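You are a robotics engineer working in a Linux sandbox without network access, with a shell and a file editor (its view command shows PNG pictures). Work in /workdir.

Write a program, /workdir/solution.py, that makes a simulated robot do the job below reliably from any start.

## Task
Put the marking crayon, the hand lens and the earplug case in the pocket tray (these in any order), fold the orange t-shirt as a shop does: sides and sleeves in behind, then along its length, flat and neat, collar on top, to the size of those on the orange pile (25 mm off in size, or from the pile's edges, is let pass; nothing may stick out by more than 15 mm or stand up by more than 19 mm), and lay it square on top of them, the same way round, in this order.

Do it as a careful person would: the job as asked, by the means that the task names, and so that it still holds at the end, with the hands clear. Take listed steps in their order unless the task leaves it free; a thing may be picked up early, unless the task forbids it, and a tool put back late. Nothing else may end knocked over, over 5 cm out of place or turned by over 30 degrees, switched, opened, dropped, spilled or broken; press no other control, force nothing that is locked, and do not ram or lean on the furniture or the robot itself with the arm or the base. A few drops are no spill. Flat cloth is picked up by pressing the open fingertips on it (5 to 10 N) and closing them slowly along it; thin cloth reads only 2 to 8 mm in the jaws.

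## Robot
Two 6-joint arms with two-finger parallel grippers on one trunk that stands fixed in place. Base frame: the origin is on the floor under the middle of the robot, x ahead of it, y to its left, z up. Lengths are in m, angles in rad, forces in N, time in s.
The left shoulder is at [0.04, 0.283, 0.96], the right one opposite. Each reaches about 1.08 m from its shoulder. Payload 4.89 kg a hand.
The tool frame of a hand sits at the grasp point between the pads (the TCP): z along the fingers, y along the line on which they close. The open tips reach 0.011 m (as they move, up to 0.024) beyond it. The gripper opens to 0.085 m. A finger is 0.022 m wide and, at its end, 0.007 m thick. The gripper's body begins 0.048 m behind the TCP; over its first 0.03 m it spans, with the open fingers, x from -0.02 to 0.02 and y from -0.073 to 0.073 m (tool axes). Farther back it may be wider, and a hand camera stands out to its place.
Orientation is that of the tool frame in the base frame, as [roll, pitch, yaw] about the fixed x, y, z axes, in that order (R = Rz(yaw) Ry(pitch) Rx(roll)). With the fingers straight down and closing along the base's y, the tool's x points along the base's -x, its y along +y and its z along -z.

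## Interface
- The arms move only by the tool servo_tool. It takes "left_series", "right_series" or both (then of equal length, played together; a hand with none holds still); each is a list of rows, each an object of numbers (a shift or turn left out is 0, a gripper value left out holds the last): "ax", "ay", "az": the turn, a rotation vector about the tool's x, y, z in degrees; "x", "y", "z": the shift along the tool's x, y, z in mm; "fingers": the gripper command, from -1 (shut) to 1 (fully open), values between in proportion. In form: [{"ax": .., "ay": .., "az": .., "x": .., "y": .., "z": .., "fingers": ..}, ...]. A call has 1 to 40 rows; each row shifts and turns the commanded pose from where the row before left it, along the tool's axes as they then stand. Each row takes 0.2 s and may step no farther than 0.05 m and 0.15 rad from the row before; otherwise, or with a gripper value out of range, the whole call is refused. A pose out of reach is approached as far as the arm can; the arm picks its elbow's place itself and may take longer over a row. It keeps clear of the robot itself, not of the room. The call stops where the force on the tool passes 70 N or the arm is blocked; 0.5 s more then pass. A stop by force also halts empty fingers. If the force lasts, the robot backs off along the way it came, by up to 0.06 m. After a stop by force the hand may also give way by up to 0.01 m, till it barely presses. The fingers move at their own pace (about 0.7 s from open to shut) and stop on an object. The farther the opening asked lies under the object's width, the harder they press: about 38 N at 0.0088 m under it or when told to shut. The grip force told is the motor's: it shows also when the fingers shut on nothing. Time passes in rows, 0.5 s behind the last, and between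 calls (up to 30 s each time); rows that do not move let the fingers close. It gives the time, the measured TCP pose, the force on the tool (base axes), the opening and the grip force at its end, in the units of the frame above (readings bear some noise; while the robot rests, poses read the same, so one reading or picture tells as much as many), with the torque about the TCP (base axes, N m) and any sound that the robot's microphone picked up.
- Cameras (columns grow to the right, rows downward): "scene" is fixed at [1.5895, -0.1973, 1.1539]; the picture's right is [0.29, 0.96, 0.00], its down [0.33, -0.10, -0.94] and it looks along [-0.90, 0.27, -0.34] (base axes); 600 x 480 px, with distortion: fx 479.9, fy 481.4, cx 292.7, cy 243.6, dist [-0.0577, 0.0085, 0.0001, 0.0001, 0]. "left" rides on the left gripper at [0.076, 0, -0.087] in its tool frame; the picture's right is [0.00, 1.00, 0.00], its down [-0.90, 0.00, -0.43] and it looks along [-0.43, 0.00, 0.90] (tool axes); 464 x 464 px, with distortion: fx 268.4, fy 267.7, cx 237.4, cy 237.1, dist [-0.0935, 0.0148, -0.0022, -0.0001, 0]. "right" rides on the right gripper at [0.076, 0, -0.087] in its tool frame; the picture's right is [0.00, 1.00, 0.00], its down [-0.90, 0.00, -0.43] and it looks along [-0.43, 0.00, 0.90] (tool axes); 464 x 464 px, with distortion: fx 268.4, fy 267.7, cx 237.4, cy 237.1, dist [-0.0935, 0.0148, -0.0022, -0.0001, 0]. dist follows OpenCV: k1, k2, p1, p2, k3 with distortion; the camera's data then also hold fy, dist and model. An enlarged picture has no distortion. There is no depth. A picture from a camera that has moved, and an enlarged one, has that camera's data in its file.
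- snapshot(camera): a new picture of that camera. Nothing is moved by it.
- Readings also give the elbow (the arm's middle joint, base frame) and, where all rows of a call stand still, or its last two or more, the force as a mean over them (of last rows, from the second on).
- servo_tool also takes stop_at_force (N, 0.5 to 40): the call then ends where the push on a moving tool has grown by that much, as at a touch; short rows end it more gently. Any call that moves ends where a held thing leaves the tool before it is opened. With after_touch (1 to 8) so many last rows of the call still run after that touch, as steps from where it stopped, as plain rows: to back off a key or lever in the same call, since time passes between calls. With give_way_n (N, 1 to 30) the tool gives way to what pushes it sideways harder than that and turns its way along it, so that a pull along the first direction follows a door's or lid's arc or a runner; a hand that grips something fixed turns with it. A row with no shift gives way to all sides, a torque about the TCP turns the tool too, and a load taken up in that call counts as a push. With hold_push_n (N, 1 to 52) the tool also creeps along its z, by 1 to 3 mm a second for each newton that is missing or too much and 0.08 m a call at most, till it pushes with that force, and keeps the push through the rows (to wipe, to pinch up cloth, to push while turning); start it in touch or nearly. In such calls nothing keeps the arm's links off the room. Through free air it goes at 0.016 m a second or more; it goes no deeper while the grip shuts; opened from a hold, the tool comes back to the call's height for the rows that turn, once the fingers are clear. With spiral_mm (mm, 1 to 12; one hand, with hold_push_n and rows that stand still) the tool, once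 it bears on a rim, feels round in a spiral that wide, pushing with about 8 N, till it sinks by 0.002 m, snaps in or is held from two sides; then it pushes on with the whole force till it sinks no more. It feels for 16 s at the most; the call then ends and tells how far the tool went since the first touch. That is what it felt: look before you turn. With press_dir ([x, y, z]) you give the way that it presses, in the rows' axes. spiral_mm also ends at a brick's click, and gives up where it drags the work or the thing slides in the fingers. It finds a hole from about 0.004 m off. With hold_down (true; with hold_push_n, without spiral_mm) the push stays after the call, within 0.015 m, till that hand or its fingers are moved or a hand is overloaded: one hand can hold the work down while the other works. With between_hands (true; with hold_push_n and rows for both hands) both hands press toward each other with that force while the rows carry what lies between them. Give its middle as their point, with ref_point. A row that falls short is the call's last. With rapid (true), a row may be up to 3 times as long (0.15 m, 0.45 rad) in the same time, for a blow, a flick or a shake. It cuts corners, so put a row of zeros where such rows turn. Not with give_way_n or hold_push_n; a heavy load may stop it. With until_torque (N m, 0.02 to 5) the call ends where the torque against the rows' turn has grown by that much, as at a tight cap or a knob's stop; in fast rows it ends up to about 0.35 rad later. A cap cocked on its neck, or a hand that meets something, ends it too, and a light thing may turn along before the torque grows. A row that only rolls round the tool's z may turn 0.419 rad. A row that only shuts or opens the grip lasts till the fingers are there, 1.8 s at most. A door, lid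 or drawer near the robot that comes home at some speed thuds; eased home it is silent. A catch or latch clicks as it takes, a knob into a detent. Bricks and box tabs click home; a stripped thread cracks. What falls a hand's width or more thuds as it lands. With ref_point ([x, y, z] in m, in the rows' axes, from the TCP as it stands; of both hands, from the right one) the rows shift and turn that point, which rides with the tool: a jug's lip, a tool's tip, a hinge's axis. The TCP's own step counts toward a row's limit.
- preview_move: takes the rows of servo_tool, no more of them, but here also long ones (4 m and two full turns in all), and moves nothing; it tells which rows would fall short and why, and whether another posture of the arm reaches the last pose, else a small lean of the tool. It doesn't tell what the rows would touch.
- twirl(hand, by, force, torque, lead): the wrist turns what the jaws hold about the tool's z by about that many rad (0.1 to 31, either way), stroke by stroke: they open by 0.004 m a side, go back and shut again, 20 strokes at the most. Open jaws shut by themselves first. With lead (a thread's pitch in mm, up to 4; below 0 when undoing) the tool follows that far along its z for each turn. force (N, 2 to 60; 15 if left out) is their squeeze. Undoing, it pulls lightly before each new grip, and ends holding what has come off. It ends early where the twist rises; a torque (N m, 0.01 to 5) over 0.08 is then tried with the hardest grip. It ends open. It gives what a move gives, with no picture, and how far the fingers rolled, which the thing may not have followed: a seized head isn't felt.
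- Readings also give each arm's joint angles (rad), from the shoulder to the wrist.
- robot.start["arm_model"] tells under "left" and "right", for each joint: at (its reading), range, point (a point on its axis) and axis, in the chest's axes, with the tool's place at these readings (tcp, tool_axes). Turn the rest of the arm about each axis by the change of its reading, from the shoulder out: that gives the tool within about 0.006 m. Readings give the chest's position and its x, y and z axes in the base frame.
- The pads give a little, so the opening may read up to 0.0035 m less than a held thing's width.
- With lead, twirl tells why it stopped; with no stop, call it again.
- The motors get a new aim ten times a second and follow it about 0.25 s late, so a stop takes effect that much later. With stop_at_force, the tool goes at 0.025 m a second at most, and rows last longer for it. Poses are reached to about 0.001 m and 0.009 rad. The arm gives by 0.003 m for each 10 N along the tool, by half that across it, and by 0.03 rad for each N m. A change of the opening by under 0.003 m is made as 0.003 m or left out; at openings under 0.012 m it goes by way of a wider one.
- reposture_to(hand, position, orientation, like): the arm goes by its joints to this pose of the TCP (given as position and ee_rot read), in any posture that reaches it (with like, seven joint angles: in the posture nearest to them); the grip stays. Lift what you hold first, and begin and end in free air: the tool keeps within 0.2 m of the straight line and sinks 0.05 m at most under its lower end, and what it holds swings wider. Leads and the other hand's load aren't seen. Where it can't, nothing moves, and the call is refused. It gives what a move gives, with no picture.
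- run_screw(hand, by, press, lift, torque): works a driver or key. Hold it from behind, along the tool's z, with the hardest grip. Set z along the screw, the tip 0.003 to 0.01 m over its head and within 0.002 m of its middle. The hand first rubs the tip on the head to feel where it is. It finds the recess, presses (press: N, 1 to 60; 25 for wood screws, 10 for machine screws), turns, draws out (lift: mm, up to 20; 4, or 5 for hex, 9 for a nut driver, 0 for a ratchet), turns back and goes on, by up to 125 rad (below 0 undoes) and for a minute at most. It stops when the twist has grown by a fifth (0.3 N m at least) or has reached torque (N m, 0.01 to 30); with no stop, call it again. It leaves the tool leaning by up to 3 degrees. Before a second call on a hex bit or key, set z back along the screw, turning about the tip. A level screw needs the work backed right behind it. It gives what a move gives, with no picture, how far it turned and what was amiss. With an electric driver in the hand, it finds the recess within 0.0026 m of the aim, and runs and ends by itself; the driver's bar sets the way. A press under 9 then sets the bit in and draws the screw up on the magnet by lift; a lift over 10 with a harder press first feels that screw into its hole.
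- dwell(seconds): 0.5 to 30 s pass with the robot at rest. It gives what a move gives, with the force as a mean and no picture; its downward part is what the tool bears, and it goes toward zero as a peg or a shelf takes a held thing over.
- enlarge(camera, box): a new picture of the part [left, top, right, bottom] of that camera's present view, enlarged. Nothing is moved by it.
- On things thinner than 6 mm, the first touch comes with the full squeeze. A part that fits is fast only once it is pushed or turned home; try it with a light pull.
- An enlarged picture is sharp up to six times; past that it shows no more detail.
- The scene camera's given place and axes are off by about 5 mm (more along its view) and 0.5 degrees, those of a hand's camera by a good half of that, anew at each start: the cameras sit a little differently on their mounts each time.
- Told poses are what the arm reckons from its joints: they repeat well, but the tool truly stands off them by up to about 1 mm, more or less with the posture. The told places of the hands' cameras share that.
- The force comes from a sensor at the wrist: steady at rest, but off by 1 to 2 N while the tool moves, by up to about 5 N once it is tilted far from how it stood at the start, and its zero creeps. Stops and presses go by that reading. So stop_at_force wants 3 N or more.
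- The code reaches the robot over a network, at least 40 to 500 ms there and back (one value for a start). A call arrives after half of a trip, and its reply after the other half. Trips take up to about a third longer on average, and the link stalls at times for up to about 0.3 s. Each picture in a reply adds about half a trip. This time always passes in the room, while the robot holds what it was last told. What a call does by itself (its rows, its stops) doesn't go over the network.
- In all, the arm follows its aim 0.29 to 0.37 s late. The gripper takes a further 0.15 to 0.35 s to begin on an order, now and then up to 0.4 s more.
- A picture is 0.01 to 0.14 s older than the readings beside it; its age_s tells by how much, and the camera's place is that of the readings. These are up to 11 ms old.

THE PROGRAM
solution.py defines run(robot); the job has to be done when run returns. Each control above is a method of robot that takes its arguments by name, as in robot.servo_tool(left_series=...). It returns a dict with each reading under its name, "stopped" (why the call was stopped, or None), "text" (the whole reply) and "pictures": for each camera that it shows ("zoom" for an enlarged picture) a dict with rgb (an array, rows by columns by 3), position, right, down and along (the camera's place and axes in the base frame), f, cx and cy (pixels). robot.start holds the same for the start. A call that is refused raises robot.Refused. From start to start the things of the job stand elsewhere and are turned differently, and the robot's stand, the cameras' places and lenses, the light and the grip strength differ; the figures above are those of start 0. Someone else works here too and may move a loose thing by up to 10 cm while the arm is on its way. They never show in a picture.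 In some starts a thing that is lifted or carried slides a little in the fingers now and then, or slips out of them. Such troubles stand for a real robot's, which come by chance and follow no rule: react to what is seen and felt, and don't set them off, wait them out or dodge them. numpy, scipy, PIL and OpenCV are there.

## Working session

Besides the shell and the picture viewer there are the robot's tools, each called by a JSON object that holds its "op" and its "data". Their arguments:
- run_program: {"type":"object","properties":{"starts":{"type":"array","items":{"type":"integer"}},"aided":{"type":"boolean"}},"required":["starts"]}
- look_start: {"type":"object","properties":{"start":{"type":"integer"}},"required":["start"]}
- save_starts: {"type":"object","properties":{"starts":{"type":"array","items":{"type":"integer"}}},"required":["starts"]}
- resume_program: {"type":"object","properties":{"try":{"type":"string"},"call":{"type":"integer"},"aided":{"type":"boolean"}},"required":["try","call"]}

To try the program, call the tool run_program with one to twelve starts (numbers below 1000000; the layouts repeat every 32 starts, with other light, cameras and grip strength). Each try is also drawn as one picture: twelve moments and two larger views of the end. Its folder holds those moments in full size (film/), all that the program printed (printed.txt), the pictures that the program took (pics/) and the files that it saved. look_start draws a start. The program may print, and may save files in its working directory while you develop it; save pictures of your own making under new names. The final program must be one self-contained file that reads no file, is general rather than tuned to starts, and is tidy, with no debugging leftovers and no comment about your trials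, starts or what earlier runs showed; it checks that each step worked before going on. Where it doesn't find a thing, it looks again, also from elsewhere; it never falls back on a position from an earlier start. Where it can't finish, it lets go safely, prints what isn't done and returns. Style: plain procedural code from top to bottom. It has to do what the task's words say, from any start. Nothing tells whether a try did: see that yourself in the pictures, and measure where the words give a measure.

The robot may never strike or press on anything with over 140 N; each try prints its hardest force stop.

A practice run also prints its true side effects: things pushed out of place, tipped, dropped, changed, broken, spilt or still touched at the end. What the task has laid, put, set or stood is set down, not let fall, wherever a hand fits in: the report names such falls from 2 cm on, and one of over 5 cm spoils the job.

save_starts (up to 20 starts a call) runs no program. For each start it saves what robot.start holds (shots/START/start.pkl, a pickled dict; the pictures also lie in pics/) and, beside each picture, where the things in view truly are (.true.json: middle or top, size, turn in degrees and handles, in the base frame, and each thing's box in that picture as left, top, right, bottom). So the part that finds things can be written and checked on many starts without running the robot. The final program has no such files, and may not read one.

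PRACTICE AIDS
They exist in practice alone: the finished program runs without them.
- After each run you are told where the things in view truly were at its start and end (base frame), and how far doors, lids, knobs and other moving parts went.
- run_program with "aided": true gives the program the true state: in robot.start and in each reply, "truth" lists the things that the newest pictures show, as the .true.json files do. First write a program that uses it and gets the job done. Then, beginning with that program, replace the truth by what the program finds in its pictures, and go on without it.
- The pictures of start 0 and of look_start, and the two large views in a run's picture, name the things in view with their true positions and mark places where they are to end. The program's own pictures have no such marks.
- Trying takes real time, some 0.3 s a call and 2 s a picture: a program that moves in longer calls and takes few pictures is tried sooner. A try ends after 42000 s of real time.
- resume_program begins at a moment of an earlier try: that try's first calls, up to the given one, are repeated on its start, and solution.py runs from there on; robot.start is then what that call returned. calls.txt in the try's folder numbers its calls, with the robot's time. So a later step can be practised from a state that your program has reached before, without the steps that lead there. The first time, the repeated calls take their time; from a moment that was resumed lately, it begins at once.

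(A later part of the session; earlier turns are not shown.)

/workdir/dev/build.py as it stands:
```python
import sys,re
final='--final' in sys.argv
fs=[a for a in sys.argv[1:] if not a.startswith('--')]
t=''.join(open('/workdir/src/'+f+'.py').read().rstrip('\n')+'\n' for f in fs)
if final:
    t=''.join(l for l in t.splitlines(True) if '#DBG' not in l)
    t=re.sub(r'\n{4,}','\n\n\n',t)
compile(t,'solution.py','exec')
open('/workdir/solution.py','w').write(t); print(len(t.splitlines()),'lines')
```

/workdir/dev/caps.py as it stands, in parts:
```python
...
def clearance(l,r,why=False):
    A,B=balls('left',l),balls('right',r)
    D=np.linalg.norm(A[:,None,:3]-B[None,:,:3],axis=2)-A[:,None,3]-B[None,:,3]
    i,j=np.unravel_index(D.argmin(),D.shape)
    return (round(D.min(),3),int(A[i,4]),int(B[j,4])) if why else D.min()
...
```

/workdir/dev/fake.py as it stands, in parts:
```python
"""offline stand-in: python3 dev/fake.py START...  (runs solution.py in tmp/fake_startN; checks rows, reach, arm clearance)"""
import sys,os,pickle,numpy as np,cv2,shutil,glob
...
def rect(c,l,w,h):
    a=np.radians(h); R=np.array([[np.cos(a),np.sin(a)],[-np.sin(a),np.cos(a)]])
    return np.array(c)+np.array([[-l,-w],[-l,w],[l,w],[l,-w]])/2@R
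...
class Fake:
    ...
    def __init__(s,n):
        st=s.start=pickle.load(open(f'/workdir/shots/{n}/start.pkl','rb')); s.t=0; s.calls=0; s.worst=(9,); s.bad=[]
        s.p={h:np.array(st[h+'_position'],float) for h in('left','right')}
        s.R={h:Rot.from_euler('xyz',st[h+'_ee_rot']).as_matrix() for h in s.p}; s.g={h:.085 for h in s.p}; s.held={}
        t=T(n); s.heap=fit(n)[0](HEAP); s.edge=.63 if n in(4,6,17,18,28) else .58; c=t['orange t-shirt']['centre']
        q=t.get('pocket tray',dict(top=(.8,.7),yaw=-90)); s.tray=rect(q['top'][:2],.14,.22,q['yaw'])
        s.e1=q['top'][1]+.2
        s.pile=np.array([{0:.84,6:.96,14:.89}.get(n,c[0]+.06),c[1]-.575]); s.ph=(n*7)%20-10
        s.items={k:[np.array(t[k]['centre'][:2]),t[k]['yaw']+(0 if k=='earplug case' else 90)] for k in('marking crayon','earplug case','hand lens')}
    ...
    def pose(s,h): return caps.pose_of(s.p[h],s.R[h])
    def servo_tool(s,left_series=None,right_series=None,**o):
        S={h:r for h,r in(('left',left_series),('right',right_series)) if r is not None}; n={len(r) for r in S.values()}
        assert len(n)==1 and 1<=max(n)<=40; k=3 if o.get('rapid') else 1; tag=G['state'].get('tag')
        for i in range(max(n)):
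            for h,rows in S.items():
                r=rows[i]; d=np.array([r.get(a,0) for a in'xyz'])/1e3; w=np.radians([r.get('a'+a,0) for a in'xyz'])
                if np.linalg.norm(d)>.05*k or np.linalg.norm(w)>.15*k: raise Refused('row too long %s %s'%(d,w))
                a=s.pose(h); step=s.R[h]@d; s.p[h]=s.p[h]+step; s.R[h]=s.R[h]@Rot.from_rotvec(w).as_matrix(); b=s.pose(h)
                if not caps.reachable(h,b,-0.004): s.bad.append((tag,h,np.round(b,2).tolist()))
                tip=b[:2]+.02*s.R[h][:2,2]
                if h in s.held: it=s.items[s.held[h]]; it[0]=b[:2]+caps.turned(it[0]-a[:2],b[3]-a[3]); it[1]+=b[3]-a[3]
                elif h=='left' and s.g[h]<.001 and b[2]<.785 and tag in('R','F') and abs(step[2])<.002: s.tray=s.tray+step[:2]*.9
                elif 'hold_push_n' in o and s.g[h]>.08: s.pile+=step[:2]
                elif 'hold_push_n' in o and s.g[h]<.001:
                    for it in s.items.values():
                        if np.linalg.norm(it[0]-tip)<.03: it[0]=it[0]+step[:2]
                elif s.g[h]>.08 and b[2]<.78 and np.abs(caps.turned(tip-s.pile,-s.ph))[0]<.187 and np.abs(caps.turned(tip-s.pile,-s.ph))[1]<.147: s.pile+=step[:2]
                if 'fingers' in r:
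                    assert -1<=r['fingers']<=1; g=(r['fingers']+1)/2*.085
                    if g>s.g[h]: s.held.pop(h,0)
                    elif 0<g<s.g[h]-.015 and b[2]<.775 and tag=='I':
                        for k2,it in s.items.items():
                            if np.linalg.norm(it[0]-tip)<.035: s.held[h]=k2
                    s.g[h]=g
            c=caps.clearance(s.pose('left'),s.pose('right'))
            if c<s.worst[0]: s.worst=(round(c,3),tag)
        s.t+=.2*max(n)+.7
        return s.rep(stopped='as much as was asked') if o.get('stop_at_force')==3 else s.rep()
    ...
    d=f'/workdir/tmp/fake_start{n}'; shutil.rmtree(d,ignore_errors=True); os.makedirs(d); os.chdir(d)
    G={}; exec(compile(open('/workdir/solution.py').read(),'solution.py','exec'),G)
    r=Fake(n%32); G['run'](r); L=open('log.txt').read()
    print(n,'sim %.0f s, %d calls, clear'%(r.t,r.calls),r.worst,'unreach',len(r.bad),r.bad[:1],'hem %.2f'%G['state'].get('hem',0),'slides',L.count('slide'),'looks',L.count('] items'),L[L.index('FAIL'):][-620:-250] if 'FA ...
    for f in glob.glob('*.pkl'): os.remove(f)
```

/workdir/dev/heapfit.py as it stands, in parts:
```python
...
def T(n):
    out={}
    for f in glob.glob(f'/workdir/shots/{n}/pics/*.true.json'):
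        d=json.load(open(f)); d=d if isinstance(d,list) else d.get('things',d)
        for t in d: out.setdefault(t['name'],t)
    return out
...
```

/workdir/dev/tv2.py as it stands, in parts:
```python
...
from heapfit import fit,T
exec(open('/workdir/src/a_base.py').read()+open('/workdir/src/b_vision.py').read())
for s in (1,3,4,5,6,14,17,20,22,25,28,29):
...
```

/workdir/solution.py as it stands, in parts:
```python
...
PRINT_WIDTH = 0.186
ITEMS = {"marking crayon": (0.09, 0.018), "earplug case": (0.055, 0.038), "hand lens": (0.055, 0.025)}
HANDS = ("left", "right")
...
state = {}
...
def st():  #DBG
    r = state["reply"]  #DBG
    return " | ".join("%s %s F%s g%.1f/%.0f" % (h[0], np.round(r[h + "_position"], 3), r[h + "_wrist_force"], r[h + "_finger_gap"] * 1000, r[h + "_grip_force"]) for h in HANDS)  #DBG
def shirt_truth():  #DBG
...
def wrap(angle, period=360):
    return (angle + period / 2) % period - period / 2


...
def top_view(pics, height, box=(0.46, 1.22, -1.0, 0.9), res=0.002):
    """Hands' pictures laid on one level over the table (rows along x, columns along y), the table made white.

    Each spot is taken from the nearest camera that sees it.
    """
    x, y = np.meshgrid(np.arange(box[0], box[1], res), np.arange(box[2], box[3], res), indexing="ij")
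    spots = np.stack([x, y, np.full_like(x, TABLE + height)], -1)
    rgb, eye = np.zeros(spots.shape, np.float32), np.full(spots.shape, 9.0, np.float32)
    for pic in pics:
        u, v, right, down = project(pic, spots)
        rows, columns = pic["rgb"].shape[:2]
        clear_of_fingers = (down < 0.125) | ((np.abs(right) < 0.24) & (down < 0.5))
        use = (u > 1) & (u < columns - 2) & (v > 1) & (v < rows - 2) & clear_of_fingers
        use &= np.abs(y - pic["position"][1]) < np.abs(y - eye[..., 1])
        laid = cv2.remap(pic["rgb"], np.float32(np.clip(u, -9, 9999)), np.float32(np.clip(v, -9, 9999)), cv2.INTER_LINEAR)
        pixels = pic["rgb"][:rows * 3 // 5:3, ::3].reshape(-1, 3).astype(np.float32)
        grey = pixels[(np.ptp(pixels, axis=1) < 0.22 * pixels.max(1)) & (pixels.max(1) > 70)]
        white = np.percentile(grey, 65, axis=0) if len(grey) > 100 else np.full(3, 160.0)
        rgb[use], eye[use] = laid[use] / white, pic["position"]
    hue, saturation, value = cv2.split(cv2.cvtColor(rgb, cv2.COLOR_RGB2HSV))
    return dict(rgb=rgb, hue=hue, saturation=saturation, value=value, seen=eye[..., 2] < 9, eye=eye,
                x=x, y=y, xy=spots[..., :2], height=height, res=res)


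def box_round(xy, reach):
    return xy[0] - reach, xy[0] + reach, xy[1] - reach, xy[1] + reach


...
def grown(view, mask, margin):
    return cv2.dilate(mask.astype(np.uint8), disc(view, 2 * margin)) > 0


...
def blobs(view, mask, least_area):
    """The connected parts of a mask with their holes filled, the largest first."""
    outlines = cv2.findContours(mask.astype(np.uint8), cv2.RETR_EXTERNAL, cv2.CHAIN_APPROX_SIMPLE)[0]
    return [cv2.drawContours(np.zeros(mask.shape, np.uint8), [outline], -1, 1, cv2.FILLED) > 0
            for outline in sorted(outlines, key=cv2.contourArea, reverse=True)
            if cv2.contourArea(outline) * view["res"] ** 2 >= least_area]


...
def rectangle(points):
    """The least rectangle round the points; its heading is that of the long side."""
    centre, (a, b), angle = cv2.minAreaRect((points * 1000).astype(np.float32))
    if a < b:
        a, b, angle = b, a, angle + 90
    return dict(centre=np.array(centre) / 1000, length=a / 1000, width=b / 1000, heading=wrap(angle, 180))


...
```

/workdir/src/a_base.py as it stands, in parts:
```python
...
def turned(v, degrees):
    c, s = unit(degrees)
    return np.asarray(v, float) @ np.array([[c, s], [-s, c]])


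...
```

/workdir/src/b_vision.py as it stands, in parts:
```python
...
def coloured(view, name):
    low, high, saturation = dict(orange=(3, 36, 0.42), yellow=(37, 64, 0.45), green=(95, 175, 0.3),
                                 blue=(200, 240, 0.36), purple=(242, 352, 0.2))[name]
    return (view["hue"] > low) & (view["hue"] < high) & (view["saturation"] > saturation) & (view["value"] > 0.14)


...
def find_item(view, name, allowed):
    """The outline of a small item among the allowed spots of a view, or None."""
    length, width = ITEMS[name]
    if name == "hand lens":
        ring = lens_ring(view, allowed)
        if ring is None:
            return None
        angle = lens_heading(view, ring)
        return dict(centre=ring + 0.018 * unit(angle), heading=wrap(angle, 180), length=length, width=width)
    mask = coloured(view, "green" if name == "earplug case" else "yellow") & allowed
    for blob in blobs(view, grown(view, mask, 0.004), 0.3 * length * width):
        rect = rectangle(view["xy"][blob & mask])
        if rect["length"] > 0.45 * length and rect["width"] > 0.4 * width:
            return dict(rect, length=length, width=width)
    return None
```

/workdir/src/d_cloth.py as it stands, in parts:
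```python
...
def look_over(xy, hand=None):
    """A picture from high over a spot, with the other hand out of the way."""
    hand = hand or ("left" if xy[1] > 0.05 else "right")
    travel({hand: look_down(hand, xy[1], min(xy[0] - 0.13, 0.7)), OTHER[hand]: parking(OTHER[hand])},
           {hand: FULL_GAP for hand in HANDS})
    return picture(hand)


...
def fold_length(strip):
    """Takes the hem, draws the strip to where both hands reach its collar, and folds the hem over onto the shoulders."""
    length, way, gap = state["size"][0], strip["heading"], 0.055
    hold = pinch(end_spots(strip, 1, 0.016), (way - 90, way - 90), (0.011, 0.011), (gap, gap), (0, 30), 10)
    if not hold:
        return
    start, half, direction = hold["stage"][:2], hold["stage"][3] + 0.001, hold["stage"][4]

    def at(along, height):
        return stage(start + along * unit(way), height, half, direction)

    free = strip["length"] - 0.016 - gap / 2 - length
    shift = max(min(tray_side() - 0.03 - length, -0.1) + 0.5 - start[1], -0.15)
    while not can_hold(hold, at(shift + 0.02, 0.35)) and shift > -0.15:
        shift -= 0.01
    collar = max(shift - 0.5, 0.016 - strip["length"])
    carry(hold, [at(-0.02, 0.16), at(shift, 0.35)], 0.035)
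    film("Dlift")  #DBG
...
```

View /workdir/tmp/o.png

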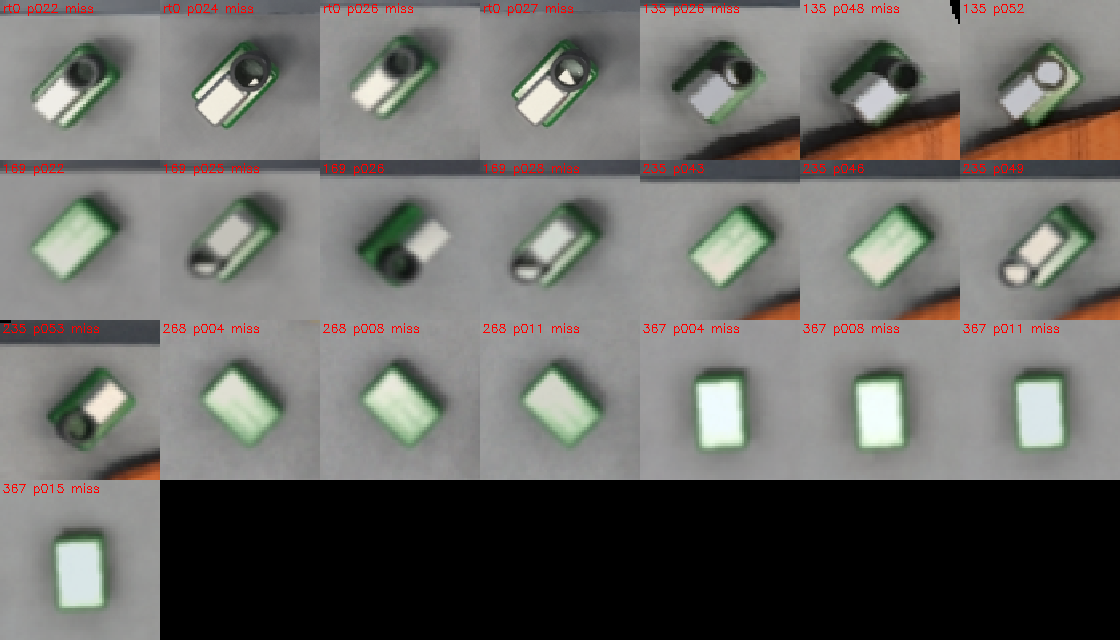

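View /workdir/tmp/f.png

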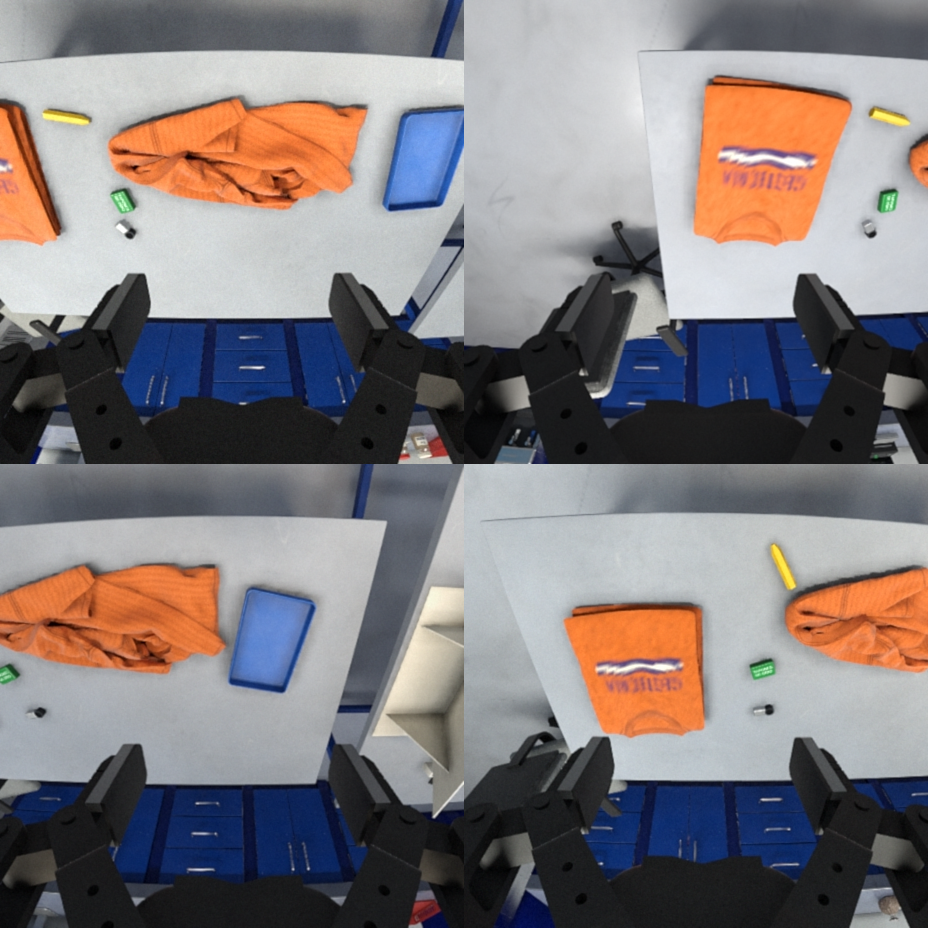

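```bash
cd /workdir; cat > tmp/t3.py <<'E'
import sys,glob,pickle,time,os; os.chdir('/workdir/tmp')
exec(open('/workdir/solution.py').read())
state['t0']=0; state['reply']={'time':0}
L=lambda f:pickle.load(open(f,'rb'))
data=[]
for d in sorted(glob.glob('/workdir/runs/01[02]_start*')):
    last=None
    for f in sorted(glob.glob(d+'/p*_I_*'))[:30]:
        p,t=L(f); T={x['name']:x for x in t or []}
        th=T.get('earplug case')
        if not th or th['centre'][2]>0.756: continue
        if 'hand lens' in T and np.linalg.norm(np.subtract(T['hand lens']['centre'],th['centre']))<0.04: continue
        near=p['position'][2]<1.1
        v=top_view([p],0.011,box_round(th['centre'],0.12),0.001 if near else 0.002)
        if not v['seen'][np.linalg.norm(v['xy']-th['centre'][:2],axis=2)<0.05].all(): continue
        data.append((f,near,v,th))
print(len(data))
for sat in (0.3,0.2,0.15,0.12,0.09):
    out={0:[],1:[]}; miss=0
    for f,near,v,th in data:
        m=(v['hue']>85)&(v['hue']<170)&(v['saturation']>sat)&(v['value']>0.14)
        it=None
        for blob in blobs(v,grown(v,m,0.004),0.3*.055*.038):
            r=rectangle(v['xy'][blob&m])
            if r['length']>0.45*.055 and r['width']>0.4*.038: it=r; break
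        if it is None: miss+=1; continue
        out[int(near)].append((np.linalg.norm(it['centre']-th['centre'][:2])*1000,abs(wrap(it['heading']-th['yaw'],180)),it['length']*1000,it['width']*1000))
    print(sat,miss,*[np.round(np.percentile(out[k],[0,50,95,100],axis=0).T).astype(int).tolist() for k in(0,1)])
E
python3 tmp/t3.py
```

```text
181
0.3 8 [[0, 5, 8, 19], [0, 1, 2, 63], [42, 56, 63, 67], [24, 39, 47, 50]] [[0, 3, 6, 6], [0, 0, 1, 1], [56, 58, 60, 64], [37, 38, 43, 47]]
0.2 0 [[0, 5, 8, 10], [0, 1, 4, 34], [54, 58, 66, 71], [32, 41, 49, 53]] [[0, 2, 6, 6], [0, 0, 1, 1], [57, 60, 61, 66], [38, 39, 43, 49]]
0.15 0 [[0, 5, 8, 9], [0, 1, 3, 4], [55, 59, 68, 74], [38, 42, 51, 55]] [[0, 2, 6, 6], [0, 0, 1, 2], [57, 61, 62, 67], [39, 40, 44, 49]]
0.12 0 [[0, 5, 8, 9], [0, 1, 2, 4], [55, 60, 69, 75], [40, 42, 52, 57]] [[0, 3, 6, 6], [0, 0, 1, 1], [58, 61, 62, 67], [39, 40, 44, 50]]
0.09 0 [[0, 5, 8, 9], [0, 1, 2, 4], [55, 61, 71, 77], [40, 44, 54, 59]] [[0, 2, 6, 6], [0, 0, 1, 1], [58, 62, 63, 68], [39, 40, 45, 51]]
```

```bash
cd /workdir; python3 - <<'E'
s=open('src/b_vision.py').read()
s=s.replace("green=(95, 175, 0.3)","green=(85, 170, 0.14)")
s=s.replace('''if rect["length"] > 0.45 * length and rect["width"] > 0.4 * width:''','''if 0.45 * length < rect["length"] < 1.5 * length and rect["width"] > width - 0.011:''')
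open('src/b_vision.py','w').write(s)
s=open('dev/fake.py').read()
s=s.replace("            if c<s.worst[0]: s.worst=(round(c,3),tag)","""            if c<s.worst[0]: s.worst=(float(round(c,3)),tag)
            if c<.05: s.low[(tag,s.calls)]=min(s.low.get((tag,s.calls),(9,)),(float(round(c,3)),i,max(n),np.round(s.pose('left'),2).tolist(),np.round(s.pose('right'),2).tolist(),caps.clearance(s.pose('left'),s.pose('right'),True)[1:]))""")
s=s.replace("s.bad=[]","s.bad=[]; s.low={}")
s=s.replace("    for f in glob.glob('*.pkl')","    if os.environ.get('V'):\n        for k,v in r.low.items(): print('   ',k,v)\n    for f in glob.glob('*.pkl')")
open('dev/fake.py','w').write(s)
E
python3 dev/build.py a_base b_vision c_items d_cloth e_run; V=1 python3 dev/fake.py 0 8 4; grep -v items tmp/fake_start0/log.txt | tail -42 | cut -c1-260
```

```text
1188 lines
0 sim 283 s, 205 calls, clear (0.009, 'C') unreach 0 [] hem 0.33 slides 0 looks 6 
    ('C', 146) (0.009, 6, 11, [0.86, 0.34, 1.01, -1.04, -0.0, -0.0], [0.62, 0.34, 1.01, -1.04, 30.0, -0.55], (5, 3))
    ('Dlift', 148) (0.016, 3, 12, [0.86, 0.31, 1.07, -1.04, -0.0, -0.0], [0.62, 0.32, 1.07, -1.04, 30.0, -0.55], (5, 3))
8 sim 299 s, 214 calls, clear (0.0, 'C') unreach 0 [] hem 0.21 slides 0 looks 7 
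    ('C', 162) (0.0, 9, 12, [0.86, 0.28, 1.07, -1.04, 0.0, -0.0], [0.62, 0.32, 1.07, -1.04, 30.0, -0.55], (5, 3))
    ('Dlift', 164) (0.008, 1, 11, [0.86, 0.27, 1.08, -1.04, 0.0, -0.0], [0.62, 0.31, 1.09, -1.04, 30.0, -0.55], (5, 3))
4 sim 309 s, 221 calls, clear (0.028, 'C') unreach 0 [] hem 0.26 slides 0 looks 7 
    ('C', 162) (0.028, 6, 13, [0.91, 0.29, 0.99, -1.0, 0.0, -0.0], [0.67, 0.29, 1.0, -1.0, 30.0, -0.52], (5, 3))
    ('Dlift', 164) (0.036, 5, 13, [0.91, 0.29, 1.05, -1.0, 4.0, -0.02], [0.67, 0.29, 1.06, -1.0, 30.0, -0.52], (5, 3))
[12|166.2] pinch [[0.683, 0.314], [0.618, -0.282]] [[0.68, 0.31, 0.77, -90.0, 0.0, 0.0], [0.62, -0.28, 0.77, 90.0, 0.0, 0.0]]
[12|172.2] down l [0.683 0.314 0.77 ] F[0, -3, 0] g36.0/30 | r [ 0.618 -0.282  0.77 ] F[0, 3, 0] g36.0/30
[12|173.1] shut l [0.683 0.314 0.77 ] F[0, -3, 0] g5.0/30 | r [ 0.618 -0.282  0.77 ] F[0, 3, 0] g5.0/30
[12|175.0] held l [0.683 0.314 0.792] F[0, -3, 0] g5.0/30 | r [ 0.618 -0.282  0.792] F[0, 3, 0] g5.0/30
[12|180.6] Claid l [0.656 0.314 0.78 ] F[0, -3, 0] g5.0/30 | r [ 0.721 -0.282  0.78 ] F[0, 3, 0] g5.0/30
[13|185.6] C l [0.5  0.6  1.08] F[0, -3, 0] g85.0/30 | r [ 0.652 -0.01   1.22 ] F[0, 3, 0] g85.0/30
[13|185.6] sides [[1, 1, 2, 1, 1, -1, -1, 0, 0, 0, 1, 1, 0, 0, -2, -1, -1, -1, 0, 0, 0, 1, -1, -1, 0, 0, 1, 1, -1, 0, 0], [0, 0, 0, -1, -1, -1, 0, 0, 1, 1, 1, 0, 0, 0, 1, -1, -1, 0, 0, 1, 1, -1, 0, 0, 0, -1, -1, -1, 0, 0, 1]]
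[13|185.6] strip {'centre': array([ 0.73771381, -0.00974025]), 'heading': np.float64(88.95837332399003), 'length': np.float64(0.6889043227441476), 'width': np.float64(0.28184432710115215), 'stray': np.float64(0.0018178813667514282), 'points': 0}
[13|185.6] pinch [[0.859, 0.316], [0.629, 0.32]] [[0.86, 0.32, 0.77, -1.04, 0.0, -0.0], [0.62, 0.32, 0.77, -1.04, 30.0, -0.55]]
[13|191.6] down l [0.859 0.316 0.77 ] F[0, -3, 0] g55.0/30 | r [0.619 0.321 0.773] F[0, 3, 0] g55.0/30
[13|192.5] shut l [0.859 0.316 0.77 ] F[0, -3, 0] g5.0/30 | r [0.619 0.321 0.773] F[0, 3, 0] g5.0/30
[13|194.4] held l [0.859 0.316 0.792] F[0, -3, 0] g5.0/30 | r [0.619 0.321 0.795] F[0, 3, 0] g5.0/30
[13|197.3] Dlift l [0.861 0.398 1.114] F[0, -3, 0] g5.0/30 | r [0.613 0.397 1.116] F[0, 3, 0] g5.0/30
[13|200.7] collar -0.418 -0.438 [0.744 0.318] 0.082
[13|203.3] Dlaid l [ 0.853 -0.04   0.79 ] F[0, -3, 0] g5.0/30 | r [ 0.61  -0.035  0.792] F[0, 3, 0] g5.0/30
[14|208.7] D l [0.5  0.6  1.08] F[0, -3, 0] g85.0/30 | r [0.612 0.05  1.22 ] F[0, 3, 0] g85.0/30
[14|208.7] sides [[0, 0, 0, 1, -1, -1, -1, 0, 0, 0, 0, 1, 1, -1, -2], [1, 2, 2, 0, 0, 0, -1, -1, -1, 0, 0, 0, 0, -2, -1]]
[14|208.7] packet {'centre': array([0.73828687, 0.06003379]), 'heading': np.float64(89.28646920500107), 'length': np.float64(0.3659042428412182), 'width': np.float64(0.2829919476909273), 'stray': np.float64(0.0023134053617374084), 'points': 0}
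[14|219.0] drawn l [0.5  0.6  1.08] F[0, -3, 0] g85.0/30 | r [ 0.679 -0.329  0.797] F[0, 3, 0] g85.0/30
[14|220.9] pile {'centre': array([ 0.67890613, -0.32886581]), 'length': 0.36772976684570313, 'width': 0.2870933532714844, 'heading': -10.007980346679688}
[14|220.9] pinch [[0.621, -0.096], [0.852, -0.1]] [[0.61, -0.1, 0.78, -0.71, 30.0, -0.37], [0.85, -0.1, 0.78, -0.71, 0.0, -0.0]]
[14|226.8] down l [ 0.611 -0.096  0.784] F[0, -3, 0] g55.0/30 | r [ 0.852 -0.1    0.781] F[0, 3, 0] g55.0/30
[14|227.7] shut l [ 0.611 -0.096  0.784] F[0, -3, 0] g5.0/30 | r [ 0.852 -0.1    0.781] F[0, 3, 0] g5.0/30
[14|229.6] held l [ 0.611 -0.096  0.806] F[0, -3, 0] g5.0/30 | r [ 0.852 -0.1    0.803] F[0, 3, 0] g5.0/30
[14|232.7] Elift l [0.609 0.004 1.179] F[0, -3, 0] g5.0/30 | r [ 0.846 -0.003  1.18 ] F[0, 3, 0] g5.0/30
[14|237.5] Ehang l [ 0.503 -0.168  1.178] F[0, -3, 0] g5.0/30 | r [ 0.459 -0.408  1.176] F[0, 3, 0] g5.0/30
[15|242.7] Elaid l [ 0.83  -0.224  0.821] F[0, -3, 0] g5.0/30 | r [ 0.79  -0.466  0.819] F[0, 3, 0] g5.0/30
[15|248.3] E l [0.5   0.599 1.08 ] F[0, -3, 0] g85.0/30 | r [ 0.549 -0.328  1.22 ] F[0, 3, 0] g85.0/30
[15|248.3] push [ 0.199 -0.196] [array([  0.67671973,  -0.13475544,   0.75897498,  79.99201965,
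        -4.17084824, -23.63480537]), array([  0.68410317,  -0.37424926,   0.75897498,  79.99201965,
        -4.17084824, -23.63480537])]
[15|256.7] pushed l [0.5   0.599 1.08 ] F[0, -3, 0] g85.0/30 | r [ 0.684 -0.374  0.759] F[0, 3, 0] g85.0/30
[15|259.7] pile {'centre': array([ 0.68524689, -0.53408215]), 'length': 0.3676745300292969, 'width': 0.28674673461914063, 'heading': -10.033119201660156}
[15|259.7] push [0.157 0.005] [array([  0.45659252,  -0.50017673,   0.75897498, -10.00798035,
        23.63480537,  -4.17084824]), array([  0.65068493,  -0.5289192 ,   0.75897498, -10.00798035,
        23.63480537,  -4.17084824])]
[15|267.2] pushed l [0.5  0.6  1.08] F[0, -3, 0] g85.0/30 | r [ 0.651 -0.528  0.759] F[0, 3, 0] g85.0/30
[16|270.0] pile {'centre': array([ 0.86181848, -0.56048285]), 'length': 0.36816790771484376, 'width': 0.2871625671386719, 'heading': -9.912757873535156}
[16|270.0] push [-0.021  0.001] [None, None]
[16|271.2] F l [0.5  0.6  1.08] F[0, -3, 0] g85.0/30 | r [ 0.7  -0.56  1.22] F[0, 3, 0] g85.0/30
[16|279.0] tray drawn l [0.797 0.334 0.777] F[0, -3, 0] g5.0/30 | r [ 0.7  -0.56  1.22] F[0, 3, 0] g85.0/30
[16|282.2] tray {'centre': array([0.78254193, 0.38832635]), 'length': 0.2247325897216797, 'width': 0.14330828857421876, 'heading': 15.109575271606445}
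```

```bash
cd /workdir; python3 - <<'E'
s=open('src/d_cloth.py').read()
s=s.replace('''    start, half, direction = hold["stage"][:2], hold["stage"][3] + 0.001, hold["stage"][4]

    def at(along, height):''','''    start, half, direction = hold["stage"][:2], hold["stage"][3] + 0.001, hold["stage"][4]
    hold["lean"][1] = turned((24, 20), way - 90 - direction)

    def at(along, height):''')
open('src/d_cloth.py','w').write(s)
E
python3 dev/build.py a_base b_vision c_items d_cloth e_run; (V=1 python3 dev/fake.py $(seq 0 15) > tmp/f1.txt &  V=1 python3 dev/fake.py $(seq 16 31) > tmp/f2.txt; wait); cat tmp/f1.txt tmp/f2.txt | cut -c1-420
```

```text
1189 lines
0 sim 283 s, 205 calls, clear (0.059, 'C') unreach 0 [] hem 0.33 slides 0 looks 6 
1 sim 332 s, 243 calls, clear (0.052, 'C') unreach 0 [] hem 0.36 slides 1 looks 10 
2 sim 287 s, 208 calls, clear (0.061, 'C') unreach 0 [] hem 0.33 slides 0 looks 6 
3 sim 315 s, 224 calls, clear (0.08, 'P') unreach 0 [] hem 0.20 slides 0 looks 7 
4 sim 309 s, 221 calls, clear (0.051, 'P') unreach 0 [] hem 0.26 slides 0 looks 7 
5 sim 236 s, 172 calls, clear (0.071, 'C') unreach 0 [] hem 0.45 slides 0 looks 4 
6 sim 149 s, 124 calls, clear (0.326, 'I') unreach 0 [] hem 0.00 slides 0 looks 7 6, in run
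    make_room()
    ~~~~~~~~~^^
  File "solution.py", line 856, in make_room
    draw_pile(state["pile"]["centre"] - [0, shift])
    ~~~~~~~~~^^^^^^^^^^^^^^^^^^^^^^^^^^^^^^^^^^^^^^
  File "solution.py", line 813, in draw_pile
    look_at_pile(goal, beside)
    ~~~~~~~~~~~~^^^^^^^^^^^^^^
  File "solution.py", line 774, in look_at_pile
    raise Trouble("the p
7 sim 308 s, 221 calls, clear (0.076, 'C') unreach 0 [] hem 0.28 slides 0 looks 7 
8 sim 299 s, 214 calls, clear (0.061, 'C') unreach 0 [] hem 0.21 slides 0 looks 7 
9 sim 305 s, 221 calls, clear (0.06, 'C') unreach 0 [] hem 0.33 slides 0 looks 7 
10 sim 263 s, 189 calls, clear (0.057, 'C') unreach 0 [] hem 0.34 slides 0 looks 5 
11 sim 295 s, 214 calls, clear (0.062, 'C') unreach 0 [] hem 0.32 slides 0 looks 7 
12 sim 265 s, 189 calls, clear (0.06, 'C') unreach 0 [] hem 0.33 slides 0 looks 5 
13 sim 285 s, 205 calls, clear (0.06, 'C') unreach 0 [] hem 0.33 slides 0 looks 6 
14 sim 232 s, 169 calls, clear (0.052, 'C') unreach 0 [] hem 0.36 slides 0 looks 4 
15 sim 287 s, 205 calls, clear (0.061, 'C') unreach 0 [] hem 0.33 slides 0 looks 6 
16 sim 313 s, 221 calls, clear (0.079, 'C') unreach 0 [] hem 0.26 slides 0 looks 7 
17 sim 323 s, 232 calls, clear (0.051, 'P') unreach 0 [] hem 0.25 slides 1 looks 8 
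18 sim 311 s, 224 calls, clear (0.051, 'P') unreach 0 [] hem 0.25 slides 0 looks 7 
19 sim 279 s, 198 calls, clear (0.069, 'C') unreach 0 [] hem 0.30 slides 0 looks 6 
20 sim 286 s, 205 calls, clear (0.06, 'C') unreach 0 [] hem 0.33 slides 0 looks 6 
21 sim 306 s, 221 calls, clear (0.066, 'C') unreach 0 [] hem 0.31 slides 0 looks 7 
22 sim 263 s, 191 calls, clear (0.054, 'C') unreach 0 [] hem 0.35 slides 0 looks 6 
23 sim 308 s, 224 calls, clear (0.062, 'C') unreach 0 [] hem 0.32 slides 0 looks 7 
24 sim 285 s, 205 calls, clear (0.06, 'C') unreach 0 [] hem 0.33 slides 0 looks 6 
25 sim 306 s, 221 calls, clear (0.06, 'C') unreach 0 [] hem 0.33 slides 0 looks 7 
26 sim 287 s, 205 calls, clear (0.061, 'C') unreach 0 [] hem 0.33 slides 0 looks 6 
27 sim 309 s, 221 calls, clear (0.066, 'C') unreach 0 [] hem 0.31 slides 0 looks 7 
28 sim 303 s, 217 calls, clear (0.051, 'P') unreach 0 [] hem 0.22 slides 0 looks 7 
29 sim 297 s, 213 calls, clear (0.06, 'C') unreach 0 [] hem 0.33 slides 1 looks 7 
30 sim 308 s, 221 calls, clear (0.061, 'C') unreach 0 [] hem 0.33 slides 0 looks 7 
31 sim 287 s, 205 calls, clear (0.061, 'C') unreach 0 [] hem 0.33 slides 0 looks 6 
```

```bash
cd /workdir; sed -i 's/min(xy\[0\] - 0.13, 0.7))/min(xy[0] - 0.13, 0.8))/' src/d_cloth.py; python3 dev/build.py a_base b_vision c_items d_cloth e_run; V=1 python3 dev/fake.py 6 | cut -c1-400; grep -E "pile|room|push" tmp/fake_start6/log.txt | cut -c1-250
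python3 - <<'E'
import sys; sys.path.insert(0,'/workdir/dev')
from heapfit import T
for n in range(32):
    t=T(n); print(n,[ (k[:6],[round(x,2) for x in (v.get('centre') or v.get('top'))[:2]]) for k,v in t.items()])
E
```

```text
1189 lines
6 sim 300 s, 217 calls, clear (0.051, 'P') unreach 0 [] hem 0.28 slides 0 looks 7 
[12|132.6] room 0.279 0.042 (np.float64(-0.7960541475585632), np.float64(0.4746739905657572))
[12|143.0] pile {'centre': array([ 0.96023206, -0.60312634]), 'length': 0.36636398315429686, 'width': 0.28711251831054685, 'heading': -8.004722595214844}
[16|248.2] pile {'centre': array([ 0.72973401, -0.32402594]), 'length': 0.36771517944335935, 'width': 0.28707391357421874, 'heading': -7.829071044921875}
[16|275.8] push [ 0.262 -0.198] [array([  0.72064579,  -0.13012613,   0.75897498,  82.03038788,
[16|284.4] pushed l [0.5   0.599 1.08 ] F[0, -3, 0] g85.0/30 | r [ 0.737 -0.371  0.759] F[0, 3, 0] g85.0/30
[17|287.4] pile {'centre': array([ 0.74390002, -0.53070001]), 'length': 0.36826116943359377, 'width': 0.2865196533203125, 'heading': -8.130104064941406}
[17|287.4] push [0.219 0.005] [array([ 0.51419986, -0.50272277,  0.75897498, -7.96961212, 23.76820182,
[17|295.7] pushed l [0.5  0.6  1.08] F[0, -3, 0] g85.0/30 | r [ 0.77  -0.533  0.759] F[0, 3, 0] g85.0/30
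[17|298.5] pile {'centre': array([ 0.96552136, -0.55729199]), 'length': 0.3688396606445313, 'width': 0.28714346313476563, 'heading': -8.004722595214844}
0 [('markin', [0.67, -0.33]), ('pocket', [0.78, 0.38]), ('hand l', [1.0, -0.25]), ('earplu', [0.82, -0.29]), ('orange', [0.76, 0.02])]
1 [('markin', [0.76, -0.28]), ('pocket', [0.79, 0.44]), ('hand l', [1.08, -0.19]), ('earplu', [0.91, -0.21]), ('orange', [0.79, 0.07])]
2 [('markin', [0.68, -0.24]), ('pocket', [0.79, 0.45]), ('hand l', [0.91, -0.16]), ('earplu', [0.8, -0.27]), ('orange', [0.84, 0.04]), ('folded', [0.8, -0.51])]
3 [('markin', [0.67, -0.46]), ('pocket', [0.71, 0.2]), ('hand l', [0.92, -0.37]), ('earplu', [0.78, -0.48]), ('orange', [0.78, -0.17])]
4 [('markin', [0.77, -0.4]), ('pocket', [0.83, 0.27]), ('hand l', [0.96, -0.44]), ('earplu', [0.95, -0.34]), ('orange', [0.81, -0.08])]
5 [('markin', [0.69, -0.03]), ('hand l', [0.96, 0.03]), ('earplu', [0.88, 0.04]), ('orange', [0.77, 0.3]), ('folded', [0.82, -0.28])]
6 [('markin', [0.72, -0.33]), ('pocket', [0.82, 0.39]), ('hand l', [0.95, -0.3]), ('earplu', [0.82, -0.34]), ('orange', [0.88, 0.02]), ('folded', [0.96, -0.58])]
7 [('markin', [0.69, -0.41]), ('pocket', [0.77, 0.29]), ('hand l', [0.88, -0.39]), ('earplu', [0.88, -0.46]), ('orange', [0.75, -0.09])]
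8 [('markin', [0.7, -0.44]), ('pocket', [0.85, 0.2]), ('hand l', [0.95, -0.47]), ('earplu', [0.87, -0.5]), ('orange', [0.79, -0.13])]
9 [('markin', [0.69, -0.31]), ('pocket', [0.8, 0.4]), ('hand l', [0.93, -0.28]), ('earplu', [0.88, -0.34]), ('orange', [0.8, 0.01])]
10 [('markin', [0.68, -0.25]), ('pocket', [0.89, 0.43]), ('hand l', [0.99, -0.25]), ('earplu', [0.74, -0.27]), ('orange', [0.81, 0.06]), ('folded', [0.82, -0.53])]
11 [('markin', [0.71, -0.42]), ('pocket', [0.74, 0.35]), ('hand l', [0.94, -0.4]), ('earplu', [0.83, -0.42]), ('orange', [0.74, -0.04]), ('folded', [0.81, -0.65])]
12 [('markin', [0.64, -0.24]), ('pocket', [0.78, 0.4]), ('hand l', [0.95, -0.3]), ('earplu', [0.73, -0.33]), ('orange', [0.77, 0.01]), ('folded', [0.86, -0.6])]
13 [('markin', [0.67, -0.26]), ('pocket', [0.82, 0.38]), ('hand l', [1.02, -0.24]), ('earplu', [0.89, -0.27]), ('orange', [0.77, 0.02])]
14 [('markin', [0.66, -0.17]), ('pocket', [0.84, 0.49]), ('hand l', [0.88, -0.12]), ('earplu', [0.8, -0.2]), ('orange', [0.75, 0.11]), ('folded', [0.89, -0.45])]
15 [('markin', [0.64, -0.24]), ('pocket', [0.74, 0.36]), ('hand l', [0.92, -0.34]), ('earplu', [0.7, -0.37]), ('orange', [0.78, 0.02])]
16 [('markin', [0.72, -0.41]), ('pocket', [0.72, 0.26]), ('hand l', [0.95, -0.37]), ('earplu', [0.86, -0.43]), ('orange', [0.8, -0.08]), ('folded', [0.87, -0.64])]
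17 [('markin', [0.85, -0.38]), ('pocket', [0.83, 0.27]), ('hand l', [1.07, -0.37]), ('earplu', [0.96, -0.36]), ('orange', [0.85, -0.1])]
18 [('markin', [0.73, -0.41]), ('pocket', [0.87, 0.29]), ('hand l', [0.97, -0.44]), ('earplu', [0.84, -0.44]), ('orange', [0.88, -0.11]), ('folded', [0.88, -0.68])]
19 [('markin', [0.65, -0.3]), ('pocket', [0.74, 0.31]), ('hand l', [0.93, -0.43]), ('earplu', [0.92, -0.33]), ('orange', [0.77, -0.1])]
20 [('markin', [0.68, -0.28]), ('pocket', [0.8, 0.35]), ('hand l', [0.95, -0.34]), ('earplu', [0.76, -0.33]), ('orange', [0.82, 0.01])]
21 [('markin', [0.7, -0.43]), ('pocket', [0.72, 0.3]), ('hand l', [0.96, -0.41]), ('earplu', [0.88, -0.33]), ('orange', [0.71, -0.09])]
22 [('markin', [0.68, -0.24]), ('pocket', [0.71, 0.46]), ('hand l', [0.98, -0.16]), ('earplu', [0.86, -0.24]), ('orange', [0.81, 0.07])]
23 [('markin', [0.73, -0.3]), ('pocket', [0.79, 0.34]), ('hand l', [0.95, -0.38]), ('earplu', [0.73, -0.38]), ('orange', [0.84, -0.03])]
24 [('markin', [0.71, -0.3]), ('pocket', [0.77, 0.42]), ('hand l', [0.95, -0.34]), ('earplu', [0.85, -0.23]), ('orange', [0.79, 0.01])]
25 [('markin', [0.76, -0.35]), ('pocket', [0.84, 0.38]), ('hand l', [0.89, -0.21]), ('earplu', [0.98, -0.3]), ('orange', [0.8, 0.01])]
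26 [('markin', [0.65, -0.3]), ('pocket', [0.8, 0.35]), ('hand l', [0.94, -0.38]), ('earplu', [0.87, -0.33]), ('orange', [0.79, -0.06])]
27 [('markin', [0.7, -0.32]), ('pocket', [0.84, 0.32]), ('hand l', [0.95, -0.25]), ('earplu', [0.84, -0.41]), ('orange', [0.8, -0.04])]
28 [('markin', [0.7, -0.45]), ('pocket', [0.88, 0.25]), ('hand l', [0.96, -0.41]), ('earplu', [0.85, -0.48]), ('orange', [0.8, -0.14])]
29 [('markin', [0.67, -0.29]), ('pocket', [0.88, 0.39]), ('hand l', [0.85, -0.25]), ('earplu', [0.84, -0.31]), ('orange', [0.82, 0.02]), ('folded', [0.85, -0.56])]
30 [('markin', [0.66, -0.4]), ('pocket', [0.76, 0.33]), ('hand l', [0.95, -0.24]), ('earplu', [0.86, -0.32]), ('orange', [0.77, -0.06])]
31 [('markin', [0.64, -0.34]), ('pocket', [0.83, 0.39]), ('hand l', [0.96, -0.29]), ('earplu', [0.81, -0.32]), ('orange', [0.79, 0.02])]
```

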